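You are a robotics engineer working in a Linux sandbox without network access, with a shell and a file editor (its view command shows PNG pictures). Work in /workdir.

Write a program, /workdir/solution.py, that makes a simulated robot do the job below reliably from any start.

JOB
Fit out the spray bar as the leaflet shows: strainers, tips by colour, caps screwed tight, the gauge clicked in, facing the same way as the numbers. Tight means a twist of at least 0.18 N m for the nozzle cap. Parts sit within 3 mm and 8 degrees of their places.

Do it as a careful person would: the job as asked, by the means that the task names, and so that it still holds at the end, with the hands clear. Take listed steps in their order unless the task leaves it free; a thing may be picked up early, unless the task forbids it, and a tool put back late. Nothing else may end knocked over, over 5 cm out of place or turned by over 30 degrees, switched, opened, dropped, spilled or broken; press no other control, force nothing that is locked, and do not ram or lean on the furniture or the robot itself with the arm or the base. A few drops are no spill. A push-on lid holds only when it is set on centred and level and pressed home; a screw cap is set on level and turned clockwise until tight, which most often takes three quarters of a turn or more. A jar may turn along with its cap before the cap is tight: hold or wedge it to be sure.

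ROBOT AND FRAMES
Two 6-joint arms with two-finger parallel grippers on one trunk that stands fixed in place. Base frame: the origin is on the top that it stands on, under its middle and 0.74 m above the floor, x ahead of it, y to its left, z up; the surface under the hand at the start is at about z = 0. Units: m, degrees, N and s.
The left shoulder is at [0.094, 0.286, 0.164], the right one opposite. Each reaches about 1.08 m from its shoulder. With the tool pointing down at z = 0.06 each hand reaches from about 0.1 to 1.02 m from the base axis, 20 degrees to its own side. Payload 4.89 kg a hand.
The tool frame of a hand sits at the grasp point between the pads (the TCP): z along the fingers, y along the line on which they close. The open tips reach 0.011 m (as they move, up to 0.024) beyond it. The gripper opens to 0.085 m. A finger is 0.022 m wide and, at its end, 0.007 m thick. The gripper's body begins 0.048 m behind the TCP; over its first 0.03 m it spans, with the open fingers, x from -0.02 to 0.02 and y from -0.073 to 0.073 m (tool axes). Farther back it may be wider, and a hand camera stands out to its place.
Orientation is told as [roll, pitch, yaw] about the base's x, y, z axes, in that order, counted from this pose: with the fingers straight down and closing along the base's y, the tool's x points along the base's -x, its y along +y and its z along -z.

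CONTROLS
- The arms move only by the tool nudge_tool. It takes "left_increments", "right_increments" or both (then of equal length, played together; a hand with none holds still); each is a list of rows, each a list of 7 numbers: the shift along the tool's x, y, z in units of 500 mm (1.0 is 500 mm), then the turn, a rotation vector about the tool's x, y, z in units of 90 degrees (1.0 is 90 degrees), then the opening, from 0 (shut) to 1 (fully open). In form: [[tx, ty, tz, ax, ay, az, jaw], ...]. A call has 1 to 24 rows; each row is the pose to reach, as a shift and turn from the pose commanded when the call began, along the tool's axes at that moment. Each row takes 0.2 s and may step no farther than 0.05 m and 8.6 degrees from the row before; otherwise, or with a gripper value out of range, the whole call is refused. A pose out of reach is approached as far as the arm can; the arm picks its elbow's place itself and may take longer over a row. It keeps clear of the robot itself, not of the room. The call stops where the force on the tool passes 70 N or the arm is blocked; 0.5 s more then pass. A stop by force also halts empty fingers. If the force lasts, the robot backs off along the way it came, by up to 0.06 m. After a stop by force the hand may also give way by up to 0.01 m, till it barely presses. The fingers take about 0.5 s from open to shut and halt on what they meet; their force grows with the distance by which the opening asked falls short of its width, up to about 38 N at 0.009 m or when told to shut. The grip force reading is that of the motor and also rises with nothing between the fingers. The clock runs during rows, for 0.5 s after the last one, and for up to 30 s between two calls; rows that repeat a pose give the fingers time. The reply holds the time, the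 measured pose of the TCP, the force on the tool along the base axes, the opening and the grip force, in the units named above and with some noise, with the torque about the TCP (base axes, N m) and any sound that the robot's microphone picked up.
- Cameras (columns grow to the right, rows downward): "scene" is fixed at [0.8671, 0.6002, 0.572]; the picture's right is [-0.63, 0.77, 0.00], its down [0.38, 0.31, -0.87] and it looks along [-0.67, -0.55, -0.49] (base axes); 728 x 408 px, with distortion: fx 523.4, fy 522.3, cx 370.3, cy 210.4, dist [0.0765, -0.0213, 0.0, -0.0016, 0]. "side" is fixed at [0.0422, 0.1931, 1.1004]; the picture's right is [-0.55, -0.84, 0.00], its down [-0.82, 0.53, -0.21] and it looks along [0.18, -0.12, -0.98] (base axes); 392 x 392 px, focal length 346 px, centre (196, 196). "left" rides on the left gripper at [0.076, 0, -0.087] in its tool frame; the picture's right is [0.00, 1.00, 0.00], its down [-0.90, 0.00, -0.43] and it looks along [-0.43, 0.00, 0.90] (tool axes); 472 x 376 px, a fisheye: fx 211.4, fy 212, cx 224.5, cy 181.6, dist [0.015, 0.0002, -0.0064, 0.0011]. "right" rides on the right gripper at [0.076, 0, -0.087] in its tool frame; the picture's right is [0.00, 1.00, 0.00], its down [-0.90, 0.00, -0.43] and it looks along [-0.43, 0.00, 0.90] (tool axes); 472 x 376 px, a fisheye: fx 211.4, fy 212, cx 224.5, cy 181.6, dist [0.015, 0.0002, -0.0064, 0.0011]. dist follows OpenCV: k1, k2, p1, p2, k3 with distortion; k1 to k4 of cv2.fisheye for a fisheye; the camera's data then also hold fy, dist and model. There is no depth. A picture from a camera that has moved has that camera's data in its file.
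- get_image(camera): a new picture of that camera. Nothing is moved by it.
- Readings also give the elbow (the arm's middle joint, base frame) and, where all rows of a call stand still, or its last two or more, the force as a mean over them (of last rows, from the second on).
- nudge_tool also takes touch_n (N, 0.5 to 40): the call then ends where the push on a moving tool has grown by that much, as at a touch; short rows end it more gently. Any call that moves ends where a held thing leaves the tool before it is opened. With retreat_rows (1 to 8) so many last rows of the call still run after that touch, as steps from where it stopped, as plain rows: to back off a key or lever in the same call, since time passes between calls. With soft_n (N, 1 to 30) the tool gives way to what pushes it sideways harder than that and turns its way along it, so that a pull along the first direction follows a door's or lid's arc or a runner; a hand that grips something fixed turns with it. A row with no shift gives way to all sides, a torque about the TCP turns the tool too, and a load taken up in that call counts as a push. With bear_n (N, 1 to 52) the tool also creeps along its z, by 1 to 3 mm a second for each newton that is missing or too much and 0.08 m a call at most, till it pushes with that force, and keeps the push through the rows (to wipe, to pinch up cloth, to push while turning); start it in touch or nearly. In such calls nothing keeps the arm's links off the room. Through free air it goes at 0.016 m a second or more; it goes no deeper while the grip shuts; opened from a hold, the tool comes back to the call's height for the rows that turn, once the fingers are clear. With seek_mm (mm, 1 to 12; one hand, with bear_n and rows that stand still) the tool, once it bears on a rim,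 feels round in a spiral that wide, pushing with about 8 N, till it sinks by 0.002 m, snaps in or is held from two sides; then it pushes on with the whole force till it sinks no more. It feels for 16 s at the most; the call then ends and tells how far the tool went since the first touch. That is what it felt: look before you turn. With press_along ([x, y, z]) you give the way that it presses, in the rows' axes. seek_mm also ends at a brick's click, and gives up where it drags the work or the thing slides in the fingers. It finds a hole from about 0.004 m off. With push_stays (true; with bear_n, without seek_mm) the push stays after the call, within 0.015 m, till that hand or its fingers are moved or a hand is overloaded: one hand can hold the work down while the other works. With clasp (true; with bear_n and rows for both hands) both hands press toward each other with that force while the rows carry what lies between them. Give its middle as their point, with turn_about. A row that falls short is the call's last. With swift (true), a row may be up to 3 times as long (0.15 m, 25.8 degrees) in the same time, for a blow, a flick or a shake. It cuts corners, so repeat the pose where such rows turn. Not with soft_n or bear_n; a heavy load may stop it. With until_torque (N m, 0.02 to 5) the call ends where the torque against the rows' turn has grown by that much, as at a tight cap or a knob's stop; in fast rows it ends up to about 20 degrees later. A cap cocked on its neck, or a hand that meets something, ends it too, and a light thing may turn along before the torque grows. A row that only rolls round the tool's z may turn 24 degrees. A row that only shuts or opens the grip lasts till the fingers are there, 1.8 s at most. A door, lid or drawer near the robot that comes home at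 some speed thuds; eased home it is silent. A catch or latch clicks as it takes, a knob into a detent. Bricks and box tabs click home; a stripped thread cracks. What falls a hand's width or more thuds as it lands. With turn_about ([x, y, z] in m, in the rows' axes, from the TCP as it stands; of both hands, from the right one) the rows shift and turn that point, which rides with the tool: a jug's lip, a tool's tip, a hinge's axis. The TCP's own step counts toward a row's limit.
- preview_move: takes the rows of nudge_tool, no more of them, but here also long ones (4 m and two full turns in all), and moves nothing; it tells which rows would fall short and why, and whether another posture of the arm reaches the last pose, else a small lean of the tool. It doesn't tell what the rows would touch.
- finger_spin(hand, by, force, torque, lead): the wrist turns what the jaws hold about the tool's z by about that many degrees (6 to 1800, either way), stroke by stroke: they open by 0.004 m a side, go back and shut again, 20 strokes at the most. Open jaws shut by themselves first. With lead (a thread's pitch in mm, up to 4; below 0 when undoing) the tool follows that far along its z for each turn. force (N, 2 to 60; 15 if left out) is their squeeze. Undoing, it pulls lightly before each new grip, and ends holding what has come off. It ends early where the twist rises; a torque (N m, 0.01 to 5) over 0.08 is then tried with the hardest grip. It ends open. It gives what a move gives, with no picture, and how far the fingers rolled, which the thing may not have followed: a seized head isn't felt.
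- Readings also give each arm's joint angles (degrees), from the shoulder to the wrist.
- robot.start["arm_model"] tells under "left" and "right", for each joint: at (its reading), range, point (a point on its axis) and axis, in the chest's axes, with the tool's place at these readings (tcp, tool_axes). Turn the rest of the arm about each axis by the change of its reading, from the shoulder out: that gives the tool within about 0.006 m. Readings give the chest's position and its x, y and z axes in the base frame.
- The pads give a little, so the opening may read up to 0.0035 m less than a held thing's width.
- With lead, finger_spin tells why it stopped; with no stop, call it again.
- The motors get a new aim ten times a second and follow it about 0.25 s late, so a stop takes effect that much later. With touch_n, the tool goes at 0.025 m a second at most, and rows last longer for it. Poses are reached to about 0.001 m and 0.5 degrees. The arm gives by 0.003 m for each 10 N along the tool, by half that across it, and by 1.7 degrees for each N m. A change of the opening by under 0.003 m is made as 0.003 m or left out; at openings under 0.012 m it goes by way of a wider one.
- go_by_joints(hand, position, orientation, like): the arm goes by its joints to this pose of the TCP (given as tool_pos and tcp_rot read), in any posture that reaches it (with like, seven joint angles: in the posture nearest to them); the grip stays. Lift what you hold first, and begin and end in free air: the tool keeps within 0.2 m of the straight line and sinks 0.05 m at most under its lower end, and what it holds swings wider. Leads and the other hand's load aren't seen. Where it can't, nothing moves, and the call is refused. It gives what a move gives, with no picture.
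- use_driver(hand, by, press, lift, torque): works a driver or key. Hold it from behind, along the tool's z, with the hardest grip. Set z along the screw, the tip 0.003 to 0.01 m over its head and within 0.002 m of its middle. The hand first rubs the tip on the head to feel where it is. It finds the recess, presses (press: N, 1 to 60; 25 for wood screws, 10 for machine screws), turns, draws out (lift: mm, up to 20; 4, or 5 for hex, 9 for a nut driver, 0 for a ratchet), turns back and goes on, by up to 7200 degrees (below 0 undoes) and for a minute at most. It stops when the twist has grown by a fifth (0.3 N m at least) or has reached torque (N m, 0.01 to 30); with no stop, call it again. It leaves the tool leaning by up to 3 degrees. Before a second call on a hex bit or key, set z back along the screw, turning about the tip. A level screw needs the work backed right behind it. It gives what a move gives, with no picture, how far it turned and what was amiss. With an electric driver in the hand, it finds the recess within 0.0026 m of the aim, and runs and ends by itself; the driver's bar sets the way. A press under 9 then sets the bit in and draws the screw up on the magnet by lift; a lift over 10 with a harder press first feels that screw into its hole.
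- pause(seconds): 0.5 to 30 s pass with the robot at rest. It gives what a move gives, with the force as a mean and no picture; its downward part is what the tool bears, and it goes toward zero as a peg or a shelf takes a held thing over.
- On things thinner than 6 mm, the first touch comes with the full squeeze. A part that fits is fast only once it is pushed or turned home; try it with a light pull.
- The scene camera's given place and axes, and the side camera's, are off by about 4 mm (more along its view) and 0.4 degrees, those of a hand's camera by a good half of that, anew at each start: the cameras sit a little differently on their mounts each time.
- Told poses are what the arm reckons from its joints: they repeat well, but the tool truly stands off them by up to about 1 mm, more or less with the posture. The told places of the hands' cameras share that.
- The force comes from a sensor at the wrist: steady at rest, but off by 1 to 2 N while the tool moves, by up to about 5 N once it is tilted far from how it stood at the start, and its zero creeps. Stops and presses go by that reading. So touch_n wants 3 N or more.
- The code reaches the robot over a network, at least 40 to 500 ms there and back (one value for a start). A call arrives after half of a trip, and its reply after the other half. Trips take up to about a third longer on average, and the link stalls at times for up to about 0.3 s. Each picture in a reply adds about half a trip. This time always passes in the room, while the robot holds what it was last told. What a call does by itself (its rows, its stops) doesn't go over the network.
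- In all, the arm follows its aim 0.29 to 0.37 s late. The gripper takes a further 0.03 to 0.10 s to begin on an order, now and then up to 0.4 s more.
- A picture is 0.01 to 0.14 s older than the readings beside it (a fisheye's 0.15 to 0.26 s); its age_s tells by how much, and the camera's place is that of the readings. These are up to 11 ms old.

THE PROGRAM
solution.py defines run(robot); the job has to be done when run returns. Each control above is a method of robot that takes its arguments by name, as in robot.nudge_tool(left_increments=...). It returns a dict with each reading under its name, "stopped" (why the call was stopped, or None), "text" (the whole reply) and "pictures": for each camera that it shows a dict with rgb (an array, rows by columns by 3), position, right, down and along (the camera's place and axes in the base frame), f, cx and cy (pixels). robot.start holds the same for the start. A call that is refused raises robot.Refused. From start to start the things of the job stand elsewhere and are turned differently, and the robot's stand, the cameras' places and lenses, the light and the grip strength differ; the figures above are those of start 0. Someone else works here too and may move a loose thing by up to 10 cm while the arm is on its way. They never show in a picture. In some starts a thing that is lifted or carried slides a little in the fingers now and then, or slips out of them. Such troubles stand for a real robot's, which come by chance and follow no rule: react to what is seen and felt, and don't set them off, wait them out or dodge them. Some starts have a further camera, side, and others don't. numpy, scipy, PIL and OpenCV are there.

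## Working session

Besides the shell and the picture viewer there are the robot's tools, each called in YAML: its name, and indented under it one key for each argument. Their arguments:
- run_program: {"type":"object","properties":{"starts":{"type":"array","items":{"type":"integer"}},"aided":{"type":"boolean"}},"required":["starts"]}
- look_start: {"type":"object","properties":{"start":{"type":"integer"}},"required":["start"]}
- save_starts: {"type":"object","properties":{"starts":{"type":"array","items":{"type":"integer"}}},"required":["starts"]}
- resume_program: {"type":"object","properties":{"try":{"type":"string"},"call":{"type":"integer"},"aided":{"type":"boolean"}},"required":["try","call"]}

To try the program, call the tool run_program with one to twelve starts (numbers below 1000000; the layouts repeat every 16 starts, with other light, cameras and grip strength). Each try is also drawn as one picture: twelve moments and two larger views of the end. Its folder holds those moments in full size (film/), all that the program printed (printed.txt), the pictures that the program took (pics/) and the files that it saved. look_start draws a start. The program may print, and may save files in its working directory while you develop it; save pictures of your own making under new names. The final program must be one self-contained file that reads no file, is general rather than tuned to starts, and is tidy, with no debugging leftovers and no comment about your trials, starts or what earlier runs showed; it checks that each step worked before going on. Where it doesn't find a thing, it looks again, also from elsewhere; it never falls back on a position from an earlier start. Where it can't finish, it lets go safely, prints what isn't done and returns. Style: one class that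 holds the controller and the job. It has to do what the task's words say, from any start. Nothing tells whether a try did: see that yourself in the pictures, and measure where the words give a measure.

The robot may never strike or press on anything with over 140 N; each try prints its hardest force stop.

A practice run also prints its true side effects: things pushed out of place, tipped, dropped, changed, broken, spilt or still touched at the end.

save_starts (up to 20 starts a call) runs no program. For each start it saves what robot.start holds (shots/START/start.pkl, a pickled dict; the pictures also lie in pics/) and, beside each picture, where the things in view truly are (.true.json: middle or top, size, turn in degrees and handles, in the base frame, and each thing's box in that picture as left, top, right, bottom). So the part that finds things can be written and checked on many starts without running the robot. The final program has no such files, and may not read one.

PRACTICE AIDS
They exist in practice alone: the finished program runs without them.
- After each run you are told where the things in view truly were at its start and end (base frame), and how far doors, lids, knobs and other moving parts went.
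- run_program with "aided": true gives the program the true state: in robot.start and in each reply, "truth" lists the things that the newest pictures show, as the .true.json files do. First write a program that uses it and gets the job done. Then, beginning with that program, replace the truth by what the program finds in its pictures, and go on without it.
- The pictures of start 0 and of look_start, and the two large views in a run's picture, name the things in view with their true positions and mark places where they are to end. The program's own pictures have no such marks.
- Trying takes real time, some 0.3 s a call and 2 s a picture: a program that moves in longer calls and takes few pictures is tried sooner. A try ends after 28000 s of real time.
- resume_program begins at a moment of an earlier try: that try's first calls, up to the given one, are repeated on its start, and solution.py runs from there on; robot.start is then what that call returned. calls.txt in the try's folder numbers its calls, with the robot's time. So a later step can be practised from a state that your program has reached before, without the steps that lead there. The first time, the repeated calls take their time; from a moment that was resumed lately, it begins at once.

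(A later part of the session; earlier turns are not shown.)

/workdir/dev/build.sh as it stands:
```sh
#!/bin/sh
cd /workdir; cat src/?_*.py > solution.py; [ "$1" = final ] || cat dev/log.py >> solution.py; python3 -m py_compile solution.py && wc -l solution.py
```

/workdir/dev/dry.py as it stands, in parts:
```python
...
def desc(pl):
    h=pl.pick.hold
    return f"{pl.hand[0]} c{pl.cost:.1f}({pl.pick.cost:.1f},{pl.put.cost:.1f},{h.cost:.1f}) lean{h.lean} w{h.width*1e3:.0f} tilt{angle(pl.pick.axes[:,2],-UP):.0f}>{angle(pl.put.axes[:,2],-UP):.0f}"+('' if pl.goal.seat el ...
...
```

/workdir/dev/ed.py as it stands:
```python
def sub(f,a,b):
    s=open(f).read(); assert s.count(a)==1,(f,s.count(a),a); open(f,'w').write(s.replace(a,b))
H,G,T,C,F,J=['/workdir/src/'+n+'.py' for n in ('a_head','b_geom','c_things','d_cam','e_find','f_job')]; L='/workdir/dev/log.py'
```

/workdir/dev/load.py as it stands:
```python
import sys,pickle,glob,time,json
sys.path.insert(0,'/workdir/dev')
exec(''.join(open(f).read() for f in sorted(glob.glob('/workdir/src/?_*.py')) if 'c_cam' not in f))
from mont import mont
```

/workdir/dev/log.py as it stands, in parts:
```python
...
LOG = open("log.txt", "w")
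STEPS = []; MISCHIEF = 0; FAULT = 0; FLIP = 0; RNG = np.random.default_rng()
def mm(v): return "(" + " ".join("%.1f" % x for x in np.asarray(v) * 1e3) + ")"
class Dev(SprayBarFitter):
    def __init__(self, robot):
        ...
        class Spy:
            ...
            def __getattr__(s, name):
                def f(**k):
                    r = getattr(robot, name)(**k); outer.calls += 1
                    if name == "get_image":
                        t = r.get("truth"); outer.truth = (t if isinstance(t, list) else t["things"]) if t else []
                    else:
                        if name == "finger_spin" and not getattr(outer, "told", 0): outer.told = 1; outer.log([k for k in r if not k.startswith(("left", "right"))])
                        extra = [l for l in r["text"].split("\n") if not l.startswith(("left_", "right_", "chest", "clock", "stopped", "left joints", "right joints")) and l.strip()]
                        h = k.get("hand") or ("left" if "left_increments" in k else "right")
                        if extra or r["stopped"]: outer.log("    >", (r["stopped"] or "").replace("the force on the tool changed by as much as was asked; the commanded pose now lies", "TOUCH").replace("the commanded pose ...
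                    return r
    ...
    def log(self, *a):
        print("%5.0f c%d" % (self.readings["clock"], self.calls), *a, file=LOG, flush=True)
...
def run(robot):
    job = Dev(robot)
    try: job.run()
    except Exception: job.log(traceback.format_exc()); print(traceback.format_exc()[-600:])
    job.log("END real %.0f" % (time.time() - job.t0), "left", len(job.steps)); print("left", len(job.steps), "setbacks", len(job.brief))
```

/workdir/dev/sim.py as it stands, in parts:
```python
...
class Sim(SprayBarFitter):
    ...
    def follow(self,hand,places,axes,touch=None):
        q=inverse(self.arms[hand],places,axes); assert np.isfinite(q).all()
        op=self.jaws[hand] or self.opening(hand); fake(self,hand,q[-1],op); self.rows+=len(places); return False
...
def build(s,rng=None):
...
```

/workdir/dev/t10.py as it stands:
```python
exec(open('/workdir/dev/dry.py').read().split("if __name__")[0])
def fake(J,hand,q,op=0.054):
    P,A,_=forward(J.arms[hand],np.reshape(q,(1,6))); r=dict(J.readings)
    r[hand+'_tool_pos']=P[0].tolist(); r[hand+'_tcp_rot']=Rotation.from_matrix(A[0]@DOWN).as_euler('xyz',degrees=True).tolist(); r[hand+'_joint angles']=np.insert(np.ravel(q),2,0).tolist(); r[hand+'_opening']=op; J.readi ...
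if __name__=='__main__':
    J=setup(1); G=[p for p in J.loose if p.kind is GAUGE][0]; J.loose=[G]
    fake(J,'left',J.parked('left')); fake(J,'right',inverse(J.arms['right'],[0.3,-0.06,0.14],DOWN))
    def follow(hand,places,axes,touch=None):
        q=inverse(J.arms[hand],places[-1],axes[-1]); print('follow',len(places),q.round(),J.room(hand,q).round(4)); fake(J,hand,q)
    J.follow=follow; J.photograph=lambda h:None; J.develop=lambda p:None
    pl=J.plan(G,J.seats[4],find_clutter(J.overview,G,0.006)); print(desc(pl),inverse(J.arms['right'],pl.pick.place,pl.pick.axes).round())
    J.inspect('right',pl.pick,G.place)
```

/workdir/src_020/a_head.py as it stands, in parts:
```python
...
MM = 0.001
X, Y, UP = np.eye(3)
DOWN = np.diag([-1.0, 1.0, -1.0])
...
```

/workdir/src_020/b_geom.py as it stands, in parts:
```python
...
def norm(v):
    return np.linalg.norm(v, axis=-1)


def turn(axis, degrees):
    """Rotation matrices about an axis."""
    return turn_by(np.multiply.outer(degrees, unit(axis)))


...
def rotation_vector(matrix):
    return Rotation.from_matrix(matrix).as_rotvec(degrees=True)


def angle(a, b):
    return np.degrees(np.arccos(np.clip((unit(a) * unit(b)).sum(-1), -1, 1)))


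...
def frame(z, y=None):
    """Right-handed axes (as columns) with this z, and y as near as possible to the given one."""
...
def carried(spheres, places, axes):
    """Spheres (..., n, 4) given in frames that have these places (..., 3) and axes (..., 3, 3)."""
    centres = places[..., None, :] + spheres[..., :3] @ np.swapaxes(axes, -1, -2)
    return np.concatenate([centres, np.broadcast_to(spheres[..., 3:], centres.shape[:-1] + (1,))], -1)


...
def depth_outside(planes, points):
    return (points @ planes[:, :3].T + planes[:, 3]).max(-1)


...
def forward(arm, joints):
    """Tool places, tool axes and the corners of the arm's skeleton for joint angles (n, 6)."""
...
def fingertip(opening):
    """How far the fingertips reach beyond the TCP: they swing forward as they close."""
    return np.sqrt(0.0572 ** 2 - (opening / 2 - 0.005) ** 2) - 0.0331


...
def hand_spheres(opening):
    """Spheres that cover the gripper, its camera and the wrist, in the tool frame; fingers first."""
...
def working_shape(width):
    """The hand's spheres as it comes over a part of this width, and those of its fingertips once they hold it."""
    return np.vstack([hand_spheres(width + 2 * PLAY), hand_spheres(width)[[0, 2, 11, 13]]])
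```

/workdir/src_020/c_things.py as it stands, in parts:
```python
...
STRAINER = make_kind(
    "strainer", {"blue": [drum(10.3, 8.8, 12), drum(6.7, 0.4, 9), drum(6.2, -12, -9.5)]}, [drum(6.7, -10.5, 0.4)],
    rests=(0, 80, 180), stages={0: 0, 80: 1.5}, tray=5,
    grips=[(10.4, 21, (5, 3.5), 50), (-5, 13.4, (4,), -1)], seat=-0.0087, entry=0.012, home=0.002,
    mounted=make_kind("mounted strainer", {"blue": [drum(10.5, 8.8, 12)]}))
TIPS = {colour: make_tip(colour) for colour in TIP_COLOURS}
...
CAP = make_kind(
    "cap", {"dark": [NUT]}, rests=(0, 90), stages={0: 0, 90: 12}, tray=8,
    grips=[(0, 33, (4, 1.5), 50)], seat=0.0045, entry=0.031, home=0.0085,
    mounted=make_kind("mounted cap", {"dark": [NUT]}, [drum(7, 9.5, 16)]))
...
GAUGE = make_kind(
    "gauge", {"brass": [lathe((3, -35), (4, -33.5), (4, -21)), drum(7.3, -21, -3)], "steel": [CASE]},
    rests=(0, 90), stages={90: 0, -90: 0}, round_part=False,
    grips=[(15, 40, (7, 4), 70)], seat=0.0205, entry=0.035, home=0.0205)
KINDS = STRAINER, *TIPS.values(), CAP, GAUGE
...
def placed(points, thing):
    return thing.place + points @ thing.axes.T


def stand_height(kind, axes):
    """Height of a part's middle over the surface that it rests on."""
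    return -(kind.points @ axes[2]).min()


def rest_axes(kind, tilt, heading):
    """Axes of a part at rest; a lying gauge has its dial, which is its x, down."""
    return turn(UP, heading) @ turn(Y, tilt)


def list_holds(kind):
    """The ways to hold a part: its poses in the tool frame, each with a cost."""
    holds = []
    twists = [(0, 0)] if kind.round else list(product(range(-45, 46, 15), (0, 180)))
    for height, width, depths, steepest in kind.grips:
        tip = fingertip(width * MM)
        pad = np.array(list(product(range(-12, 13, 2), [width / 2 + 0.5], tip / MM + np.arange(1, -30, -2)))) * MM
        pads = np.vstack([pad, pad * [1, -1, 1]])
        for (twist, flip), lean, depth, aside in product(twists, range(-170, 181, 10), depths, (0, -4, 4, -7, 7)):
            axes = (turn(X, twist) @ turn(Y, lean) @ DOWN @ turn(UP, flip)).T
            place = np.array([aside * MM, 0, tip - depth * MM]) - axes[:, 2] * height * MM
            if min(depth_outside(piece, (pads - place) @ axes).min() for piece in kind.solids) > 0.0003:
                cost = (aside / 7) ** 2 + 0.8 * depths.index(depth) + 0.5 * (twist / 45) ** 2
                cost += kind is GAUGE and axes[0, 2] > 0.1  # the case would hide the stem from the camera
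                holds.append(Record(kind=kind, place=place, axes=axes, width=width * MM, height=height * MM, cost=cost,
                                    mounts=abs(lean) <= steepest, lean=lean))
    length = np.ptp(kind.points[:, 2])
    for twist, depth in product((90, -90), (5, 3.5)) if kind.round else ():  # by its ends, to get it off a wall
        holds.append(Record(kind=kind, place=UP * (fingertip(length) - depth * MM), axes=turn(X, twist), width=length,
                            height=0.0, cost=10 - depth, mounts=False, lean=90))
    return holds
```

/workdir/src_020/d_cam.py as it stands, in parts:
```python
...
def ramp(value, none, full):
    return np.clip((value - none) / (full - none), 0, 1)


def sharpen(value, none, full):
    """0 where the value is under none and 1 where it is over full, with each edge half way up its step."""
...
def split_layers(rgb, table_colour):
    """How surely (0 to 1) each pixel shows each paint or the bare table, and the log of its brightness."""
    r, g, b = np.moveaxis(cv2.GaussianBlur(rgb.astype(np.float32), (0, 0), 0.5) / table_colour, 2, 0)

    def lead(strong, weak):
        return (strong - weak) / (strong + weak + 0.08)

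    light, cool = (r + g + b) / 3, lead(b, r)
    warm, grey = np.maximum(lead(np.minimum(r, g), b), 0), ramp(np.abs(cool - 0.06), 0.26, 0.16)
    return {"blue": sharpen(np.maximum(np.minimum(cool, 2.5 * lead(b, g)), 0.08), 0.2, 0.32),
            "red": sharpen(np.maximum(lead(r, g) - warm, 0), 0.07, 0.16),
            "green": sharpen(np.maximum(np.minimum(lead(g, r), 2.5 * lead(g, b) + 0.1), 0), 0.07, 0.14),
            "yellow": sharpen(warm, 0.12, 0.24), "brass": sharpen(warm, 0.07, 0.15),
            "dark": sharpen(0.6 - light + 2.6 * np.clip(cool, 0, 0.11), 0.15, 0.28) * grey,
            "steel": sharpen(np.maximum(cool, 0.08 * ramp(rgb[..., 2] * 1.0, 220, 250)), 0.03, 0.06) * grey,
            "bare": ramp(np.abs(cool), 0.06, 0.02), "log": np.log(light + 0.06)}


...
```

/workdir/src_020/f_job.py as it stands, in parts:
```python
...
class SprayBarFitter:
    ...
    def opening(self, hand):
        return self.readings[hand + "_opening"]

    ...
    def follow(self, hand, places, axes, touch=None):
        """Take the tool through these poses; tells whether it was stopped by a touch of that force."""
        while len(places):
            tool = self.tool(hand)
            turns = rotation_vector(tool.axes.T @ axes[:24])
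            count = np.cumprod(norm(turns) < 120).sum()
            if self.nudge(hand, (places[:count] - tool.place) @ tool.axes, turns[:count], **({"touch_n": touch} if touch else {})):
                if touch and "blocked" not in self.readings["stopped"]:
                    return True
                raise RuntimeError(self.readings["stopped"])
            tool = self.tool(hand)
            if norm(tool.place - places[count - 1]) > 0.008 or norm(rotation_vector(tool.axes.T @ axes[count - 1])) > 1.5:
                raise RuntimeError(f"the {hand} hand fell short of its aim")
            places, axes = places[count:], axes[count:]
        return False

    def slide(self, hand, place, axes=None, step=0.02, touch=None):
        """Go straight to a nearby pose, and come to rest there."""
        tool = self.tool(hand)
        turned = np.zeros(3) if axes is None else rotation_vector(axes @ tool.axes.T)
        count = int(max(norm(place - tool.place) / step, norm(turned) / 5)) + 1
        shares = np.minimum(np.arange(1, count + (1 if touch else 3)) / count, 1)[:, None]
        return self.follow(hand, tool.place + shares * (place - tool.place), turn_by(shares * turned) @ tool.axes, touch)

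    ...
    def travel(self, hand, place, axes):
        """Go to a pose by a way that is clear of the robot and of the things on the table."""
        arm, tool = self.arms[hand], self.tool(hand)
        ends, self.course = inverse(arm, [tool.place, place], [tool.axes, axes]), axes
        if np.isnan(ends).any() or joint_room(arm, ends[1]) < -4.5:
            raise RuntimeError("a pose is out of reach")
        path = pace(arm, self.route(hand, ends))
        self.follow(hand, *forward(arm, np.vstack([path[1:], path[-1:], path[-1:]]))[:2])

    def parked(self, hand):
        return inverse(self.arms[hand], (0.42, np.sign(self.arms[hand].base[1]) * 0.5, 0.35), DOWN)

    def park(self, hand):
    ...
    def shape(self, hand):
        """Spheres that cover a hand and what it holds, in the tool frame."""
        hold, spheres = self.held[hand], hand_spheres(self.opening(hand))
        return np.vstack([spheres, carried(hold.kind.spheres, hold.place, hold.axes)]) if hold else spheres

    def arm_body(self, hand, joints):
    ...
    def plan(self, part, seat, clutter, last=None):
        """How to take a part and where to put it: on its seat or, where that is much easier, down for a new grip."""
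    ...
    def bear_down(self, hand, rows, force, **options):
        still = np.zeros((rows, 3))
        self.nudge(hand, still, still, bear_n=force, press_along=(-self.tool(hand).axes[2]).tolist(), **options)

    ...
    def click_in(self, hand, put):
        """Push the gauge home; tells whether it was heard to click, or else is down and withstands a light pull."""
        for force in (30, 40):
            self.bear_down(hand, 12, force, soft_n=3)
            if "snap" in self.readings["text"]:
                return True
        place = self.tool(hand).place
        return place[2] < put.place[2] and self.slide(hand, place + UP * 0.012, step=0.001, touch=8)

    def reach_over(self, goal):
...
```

```bash
cd /workdir && export OMP_NUM_THREADS=1; cat > /tmp/e.py <<'E'
exec(open('dev/ed.py').read())
sub(C,'''    warm, grey = np.maximum(lead(np.minimum(r, g), b), 0), ramp(np.abs(cool - 0.06), 0.26, 0.16)
''','''    warm, grey = np.maximum(lead(np.minimum(r, g), b), 0), ramp(np.abs(cool - 0.06), 0.26, 0.16)
    yellow = sharpen(warm, 0.07, 0.15)
''')
sub(C,'''0), 0.07, 0.14),
            "yellow": sharpen(warm, 0.12, 0.24), "brass": sharpen(warm, 0.07, 0.15),''','''0), 0.055, 0.12),
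            "yellow": yellow, "brass": yellow,''')
sub(J,'''            tool = self.tool(hand)
            if norm(tool.place - places[count - 1]) > 0.008 or norm(rotation_vector(tool.axes.T @ axes[count - 1])) > 1.5:
                raise RuntimeError(f"the {hand} hand fell short of its aim")
''','')
sub(J,'''        self.follow(hand, *forward(arm, np.vstack([path[1:], path[-1:], path[-1:]]))[:2])
''','''        self.follow(hand, *forward(arm, np.vstack([path[1:], path[-1:], path[-1:]]))[:2])
        tool = self.tool(hand)
        if norm(tool.place - place) > 0.008 or norm(rotation_vector(tool.axes.T @ axes)) > 3:
            raise RuntimeError(f"the {hand} hand fell short of its aim")
''')
sub(J,'''        """Spheres that cover a hand and what it holds, in the tool frame."""
        hold, spheres = self.held[hand], hand_spheres(self.opening(hand))
        return np.vstack([spheres, carried(hold.kind.spheres, hold.place, hold.axes)]) if hold else spheres
''','''        """Spheres that cover a hand with what it holds, or with its fingers as they will be set, in the tool frame."""
        hold, spheres = self.held[hand], hand_spheres(self.opening(hand))
        if hold:
            return np.vstack([spheres, carried(hold.kind.spheres, hold.place, hold.axes)])
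        if abs(self.jaws[hand] - self.opening(hand)) > 0.002:
            return np.unique(np.vstack([spheres, hand_spheres(self.jaws[hand])]), axis=0)
        return spheres
''')
sub(T,"cost += kind is GAUGE and axes[0, 2] > 0.1  #","cost += 2.5 * (kind is GAUGE and axes[0, 2] > 0.1)  #")
E
python3 /tmp/e.py; dev/build.sh; cat > dev/t53.py <<'E'
# how often a part that lies by the bar or the leaflet has no grip: t53 layout seed count
exec(open('/workdir/dev/sim.py').read().split("if __name__=='__main__':\n  for s")[0])
def cases(J,seed,count):
    rng=np.random.default_rng(seed); bar=J.seats[4].place; out=[]
    while len(out)<count:
        kind=[STRAINER,TIPS['red'],TIPS['red'],CAP][rng.integers(4)]
        tl=rng.choice({STRAINER.name:[80,80,80,180],'red tip':[41,108],'cap':[0,90]}[kind.name]); hd=rng.uniform(0,360)
        ax=rest_axes(kind,tl,hd); p=np.array([bar[0]+rng.uniform(-.075,.075),bar[1]+rng.uniform(-.06,.38),stand_height(kind,ax)])
        part=Record(kind=kind,place=p,axes=ax,tries=0); pts=placed(kind.points,part)
        gap=min(depth_outside(f,pts).min() for f in J.fixtures)
        if 0<gap<0.03: part.gap=gap; part.tl=tl; part.hd=hd; out.append(part)
    return out
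def scene(layout):
    J=build(layout); J.loose=[]
    for s in J.seats[:4]: s.spheres=np.vstack([s.spheres]+[carried(k.spheres,s.place+UP*k.seat,np.eye(3)) for k in (STRAINER,TIPS['red'])])
    return J
if __name__=='__main__':
    J=scene(int(sys.argv[1])); bad=0; C=cases(J,int(sys.argv[2]),int(sys.argv[3])); t0=time.time(); costs=[]
    for part in C:
        J.loose=[part]
        try: pl=J.plan(part,J.seats[4 if 0 else 2],()); costs.append(pl.cost); d=None
        except RuntimeError as e: bad+=1; print(part.kind.name,((part.place-J.seats[4].place)[:2]*1e3).round(),part.tl,'h%.0f gap %.0f'%(part.hd,part.gap*1e3))
    print('no grip',bad,'of',len(C),'t %.0f'%(time.time()-t0),np.percentile(costs,[50,90]))
E
(python3 dev/t53.py 0 1 50 > /tmp/y1 & python3 dev/t53.py 2 2 50 > /tmp/y2; wait; cat /tmp/y1 /tmp/y2)
```

```text
1541 solution.py
strainer [ 34. 101.] 80 h302 gap 3
strainer [-32. -17.] 80 h95 gap 4
red tip [-34. 194.] 41 h29 gap 6
red tip [-33. 303.] 108 h96 gap 4
no grip 4 of 50 t 14 [ 8.85468517 16.66002598]
red tip [-47. -36.] 108 h262 gap 17
red tip [-36. 126.] 108 h96 gap 8
red tip [-32. 154.] 41 h252 gap 5
strainer [-49.   8.] 180 h344 gap 3
strainer [ 37. 328.] 80 h246 gap 7
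no grip 5 of 50 t 13 [ 8.93955371 12.64803715]
```

```bash
cd /workdir && export OMP_NUM_THREADS=1; cat > /tmp/e.py <<'E'
exec(open('dev/ed.py').read())
s=open(T).read()
a=s.index('    length = np.ptp(kind.points[:, 2])')
s=s[:a]+'''    return holds + (list_pinches(kind) if kind.round else [])


def list_pinches(kind):
    """Holds aslant or by the ends, which only serve to get a part away from a wall."""
    holds = []
    for twist, lean in product((-90, -75, -60, -45, -30, 30, 45, 60, 75, 90), range(0, 360, 20)):
        axes = (turn(X, twist) @ turn(Y, lean) @ DOWN).T
        points = kind.points @ axes.T
        ends = np.array([points[reach > reach.max() - 0.0002].mean(0) for reach in (-points[:, 1], points[:, 1])])
        span = ends[1] - ends[0]
        if angle(span, Y) < 27 and (abs(twist) < 90 or lean == 0):
            for aside in (0, -0.005, 0.005):
                place = np.array([aside, 0, fingertip(span[1]) - 0.003]) - ends.mean(0) - UP * abs(span[2]) / 2
                holds.append(Record(kind=kind, place=place, axes=axes, width=span[1], mounts=False, lean=lean,
                                    cost=5 + (angle(span, Y) / 15) ** 2 + abs(aside) / 0.005))
    return holds
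'''
open(T,'w').write(s)
sub(T,"stages={0: 0, 80: 1.5}","stages={0: 0, 80: 1.5, 180: 12}")
E
python3 /tmp/e.py; dev/build.sh; python3 - <<'E'
exec(open('/workdir/dev/offl.py').read())
for k in KINDS: print(k.name,len(list_holds(k)),len(list_pinches(k)))
E
(python3 dev/t53.py 0 1 100 > /tmp/y1 & python3 dev/t53.py 2 2 100 > /tmp/y2; wait; cat /tmp/y1 /tmp/y2)
```

```text
1553 solution.py
strainer 889 438
red tip 686 438
yellow tip 686 438
green tip 686 438
cap 582 222
gauge 3752 222
red tip [-34. 194.] 41 h29 gap 6
red tip [46. 59.] 108 h260 gap 2
red tip [-38.  70.] 108 h279 gap 10
no grip 3 of 100 t 45 [ 8.785211   17.06949832]
red tip [-15. 317.] 108 h44 gap 2
no grip 1 of 100 t 42 [ 9.04070051 18.14825745]
```

```bash
cd /workdir && export OMP_NUM_THREADS=1; cat > dev/t54.py <<'E'
exec(open('/workdir/dev/t53.py').read().rsplit("if __name__",1)[0])
J=scene(0); bar=J.seats[4].place; K=TIPS['red']
for play in (0.005,0.003):
  PLAY=play; working_shape.cache_clear()
  for x,y,tl,hd in ((37,279,108,-87),(-34,194,41,29),(46,59,108,260),(-38,70,108,279),(-15,317,108,44),(29,130,108,90),(-29,130,108,90),(-29,130,41,90),(-31,130,41,0),(-31,130,41,180),(31,130,108,0),(31,130,108,180)):
    ax=rest_axes(K,tl,hd); part=Record(kind=K,place=np.array([bar[0]+x*MM,bar[1]+y*MM,stand_height(K,ax)]),axes=ax,tries=0); J.loose=[part]
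    try: print(play,x,y,tl,hd,desc(J.plan(part,J.seats[2],())))
    except RuntimeError as e: print(play,x,y,tl,hd,e)
E
python3 dev/t54.py
```

```text
0.005 37 279 108 -87 l c17.3(1.2,0.1,6.0) lean200 w25 tilt10>7 STAGE [ 0.19 -0.05  0.01] t108
0.005 -34 194 41 29 no grip reaches the red tip
0.005 46 59 108 260 no grip reaches the red tip
0.005 -38 70 108 279 no grip reaches the red tip
0.005 -15 317 108 44 no grip reaches the red tip
0.005 29 130 108 90 r c22.8(6.4,0.3,6.0) lean160 w25 tilt7>10 STAGE [0.41 0.13 0.01] t108
0.005 -29 130 108 90 r c20.0(3.7,0.3,6.0) lean160 w25 tilt7>10 STAGE [0.41 0.13 0.01] t108
0.005 -29 130 41 90 l c13.0(1.8,0.1,6.2) lean340 w23 tilt20>8 STAGE [0.41 0.13 0.01] t41
0.005 -31 130 41 0 r c6.9(0.9,0.6,0.3) lean-50 w21 tilt9>9 STAGE [0.41 0.13 0.01] t41
0.005 -31 130 41 180 r c1.9(0.7,0.3,1.0) lean20 w13 tilt21>20
0.005 31 130 108 0 l c9.4(0.4,2.2,1.8) lean100 w13 tilt8>59 STAGE [0.41 0.13 0.01] t41
0.005 31 130 108 180 r c10.7(0.3,0.1,0.3) lean-120 w21 tilt12>12 STAGE [0.41 0.13 0.01] t108
0.003 37 279 108 -87 l c17.2(1.1,0.1,6.0) lean200 w25 tilt10>7 STAGE [ 0.19 -0.05  0.01] t108
0.003 -34 194 41 29 no grip reaches the red tip
0.003 46 59 108 260 l c26.9(9.5,0.7,6.7) lean260 w25 tilt14>25 STAGE [0.41 0.13 0.01] t108
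0.003 -38 70 108 279 no grip reaches the red tip
0.003 -15 317 108 44 no grip reaches the red tip
0.003 29 130 108 90 r c22.4(6.1,0.3,6.0) lean160 w25 tilt7>10 STAGE [0.41 0.13 0.01] t108
0.003 -29 130 108 90 r c20.4(4.3,0.1,6.0) lean200 w25 tilt10>7 STAGE [0.41 0.13 0.01] t108
0.003 -29 130 41 90 r c6.4(4.3,0.3,1.8) lean-20 w13 tilt40>20
0.003 -31 130 41 0 r c6.9(0.9,0.6,0.3) lean-50 w21 tilt9>9 STAGE [0.41 0.13 0.01] t41
0.003 -31 130 41 180 r c1.9(0.7,0.3,1.0) lean20 w13 tilt21>20
0.003 31 130 108 0 l c9.4(0.4,2.2,1.8) lean100 w13 tilt8>59 STAGE [0.41 0.13 0.01] t41
0.003 31 130 108 180 r c10.7(0.3,0.1,0.3) lean-120 w21 tilt12>12 STAGE [0.41 0.13 0.01] t108
```

```bash
cd /workdir && export OMP_NUM_THREADS=1; cat > /tmp/e.py <<'E'
exec(open('dev/ed.py').read())
sub(J,'''        for force in (30, 40):
            self.bear_down(hand, 12, force, soft_n=3)
            if "snap" in self.readings["text"]:
                return True
        place = self.tool(hand).place
        return place[2] < put.place[2] and self.slide(hand, place + UP * 0.012, step=0.001, touch=8)
''','''        for force in (30, 40, 40):
            self.bear_down(hand, 12, force, soft_n=3)
            if "snap" in self.readings["text"]:
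                return True
            place = self.tool(hand).place
            if norm((place - put.place)[:2]) > 0.006:
                return False
        return place[2] < put.place[2] + 0.003 and self.slide(hand, place + UP * 0.02, step=0.001, touch=8)
''')
sub(L,'''    job.log("END real''','''    try:
        for cam in ("scene",):
            t = robot.get_image(camera=cam).get("truth"); t = (t if isinstance(t, list) else t["things"]) if t else []
            t0 = robot.start.get("truth"); t0 = (t0 if isinstance(t0, list) else t0["things"]) if t0 else []
            job.log("LEAFLET", [(x["centre"], x["yaw"]) for x in t0 + t if x["name"] == "leaflet"], "GAUGE", [(x["centre"], x["yaw"], x["tilt"]) for x in t if x["name"] == "pressure gauge"])
    except Exception: job.log(traceback.format_exc())
    job.log("END real''')
sub(L,'''"chest", "clock", "stopped",''','''"chest", "clock", "stopped", "head pan", "stops so far",''')
E
python3 /tmp/e.py; dev/build.sh; (python3 dev/sim.py 0 1 2 3 4 5 6 7 > /tmp/y1 2>&1 & python3 dev/sim.py 8 9 10 11 12 13 14 15 > /tmp/y2 2>&1; wait; cat /tmp/y1 /tmp/y2 | grep -v "base [0-9]")
```

```text
1561 solution.py
== 0 rows 1945 t 29
     yellow tip 2 [321 422   9] l c9.8(3.9,0.6,0.3) lean-50 w21 tilt58>9 STAGE [0.41 0.13 0.01] t41
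== 1 rows 1771 t 25
     gauge [ 488 -341   11] r c6.9(2.0,3.2,1.6) lean-40 w40 tilt50>57
== 2 rows 1870 t 27
     strainer 4 [200  66   9] l c8.5(3.9,2.8,1.8) lean50 w21 tilt30>50
     green tip 3 [275  95  12] r c10.1(8.0,0.3,1.8) lean-20 w13 tilt20>20
== 3 rows 1943 t 26
== 4 rows 1948 t 29
     strainer 1 [175 293   9] l c13.0(3.8,0.6,1.8) lean-110 w21 tilt33>30 STAGE [ 0.41 -0.07  0.01] t80
     gauge [ 474 -406   11] r c6.9(1.8,3.5,1.6) lean-40 w40 tilt50>57
== 5 rows 1819 t 26
== 6 rows 1775 t 28
     gauge [ 335 -318   11] r c6.9(2.3,3.5,1.1) lean40 w40 tilt50>42
== 7 rows 2186 t 37
     green tip 3 [320 106   9] r c12.5(1.7,0.5,0.3) lean-90 w21 tilt23>18 STAGE [ 0.19 -0.13  0.01] t108
     green tip 3 [ 185 -135    9] r c12.7(0.9,2.5,0.3) lean-90 w21 tilt18>49 STAGE [ 0.41 -0.16  0.01] t41
     red tip 4 [417 207   9] r c8.8(0.0,2.4,1.0) lean100 w21 tilt8>59 STAGE [ 0.41 -0.16  0.01] t41
     gauge [ 539 -324   11] r c9.5(1.6,0.9,1.6) lean-70 w40 tilt20>20 STAGE [ 0.41 -0.16  0.01] t90
== 8 rows 1821 t 25
== 9 rows 1924 t 23
== 10 rows 1855 t 22
== 11 rows 2117 t 33
     red tip 1 [410 232   9] l c11.8(0.9,0.6,0.3) lean-100 w21 tilt8>8 STAGE [ 0.19 -0.09  0.01] t108
     red tip 1 [185 -95   9] r c12.4(0.6,2.5,0.3) lean90 w21 tilt18>49 STAGE [ 0.18 -0.18  0.01] t41
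== 12 rows 1695 t 26
== 13 rows 1890 t 25
== 14 rows 1763 t 29
== 15 rows 1768 t 25
```

```bash
cd /workdir && sed -i 's/FAULT = 0;/FAULT = 0.15;/' dev/log.py && dev/build.sh && grep -n "FAULT = " solution.py
```

```text
1561 solution.py
1451:STEPS = []; MISCHIEF = 0; FAULT = 0.15; FLIP = 0; RNG = np.random.default_rng()
```

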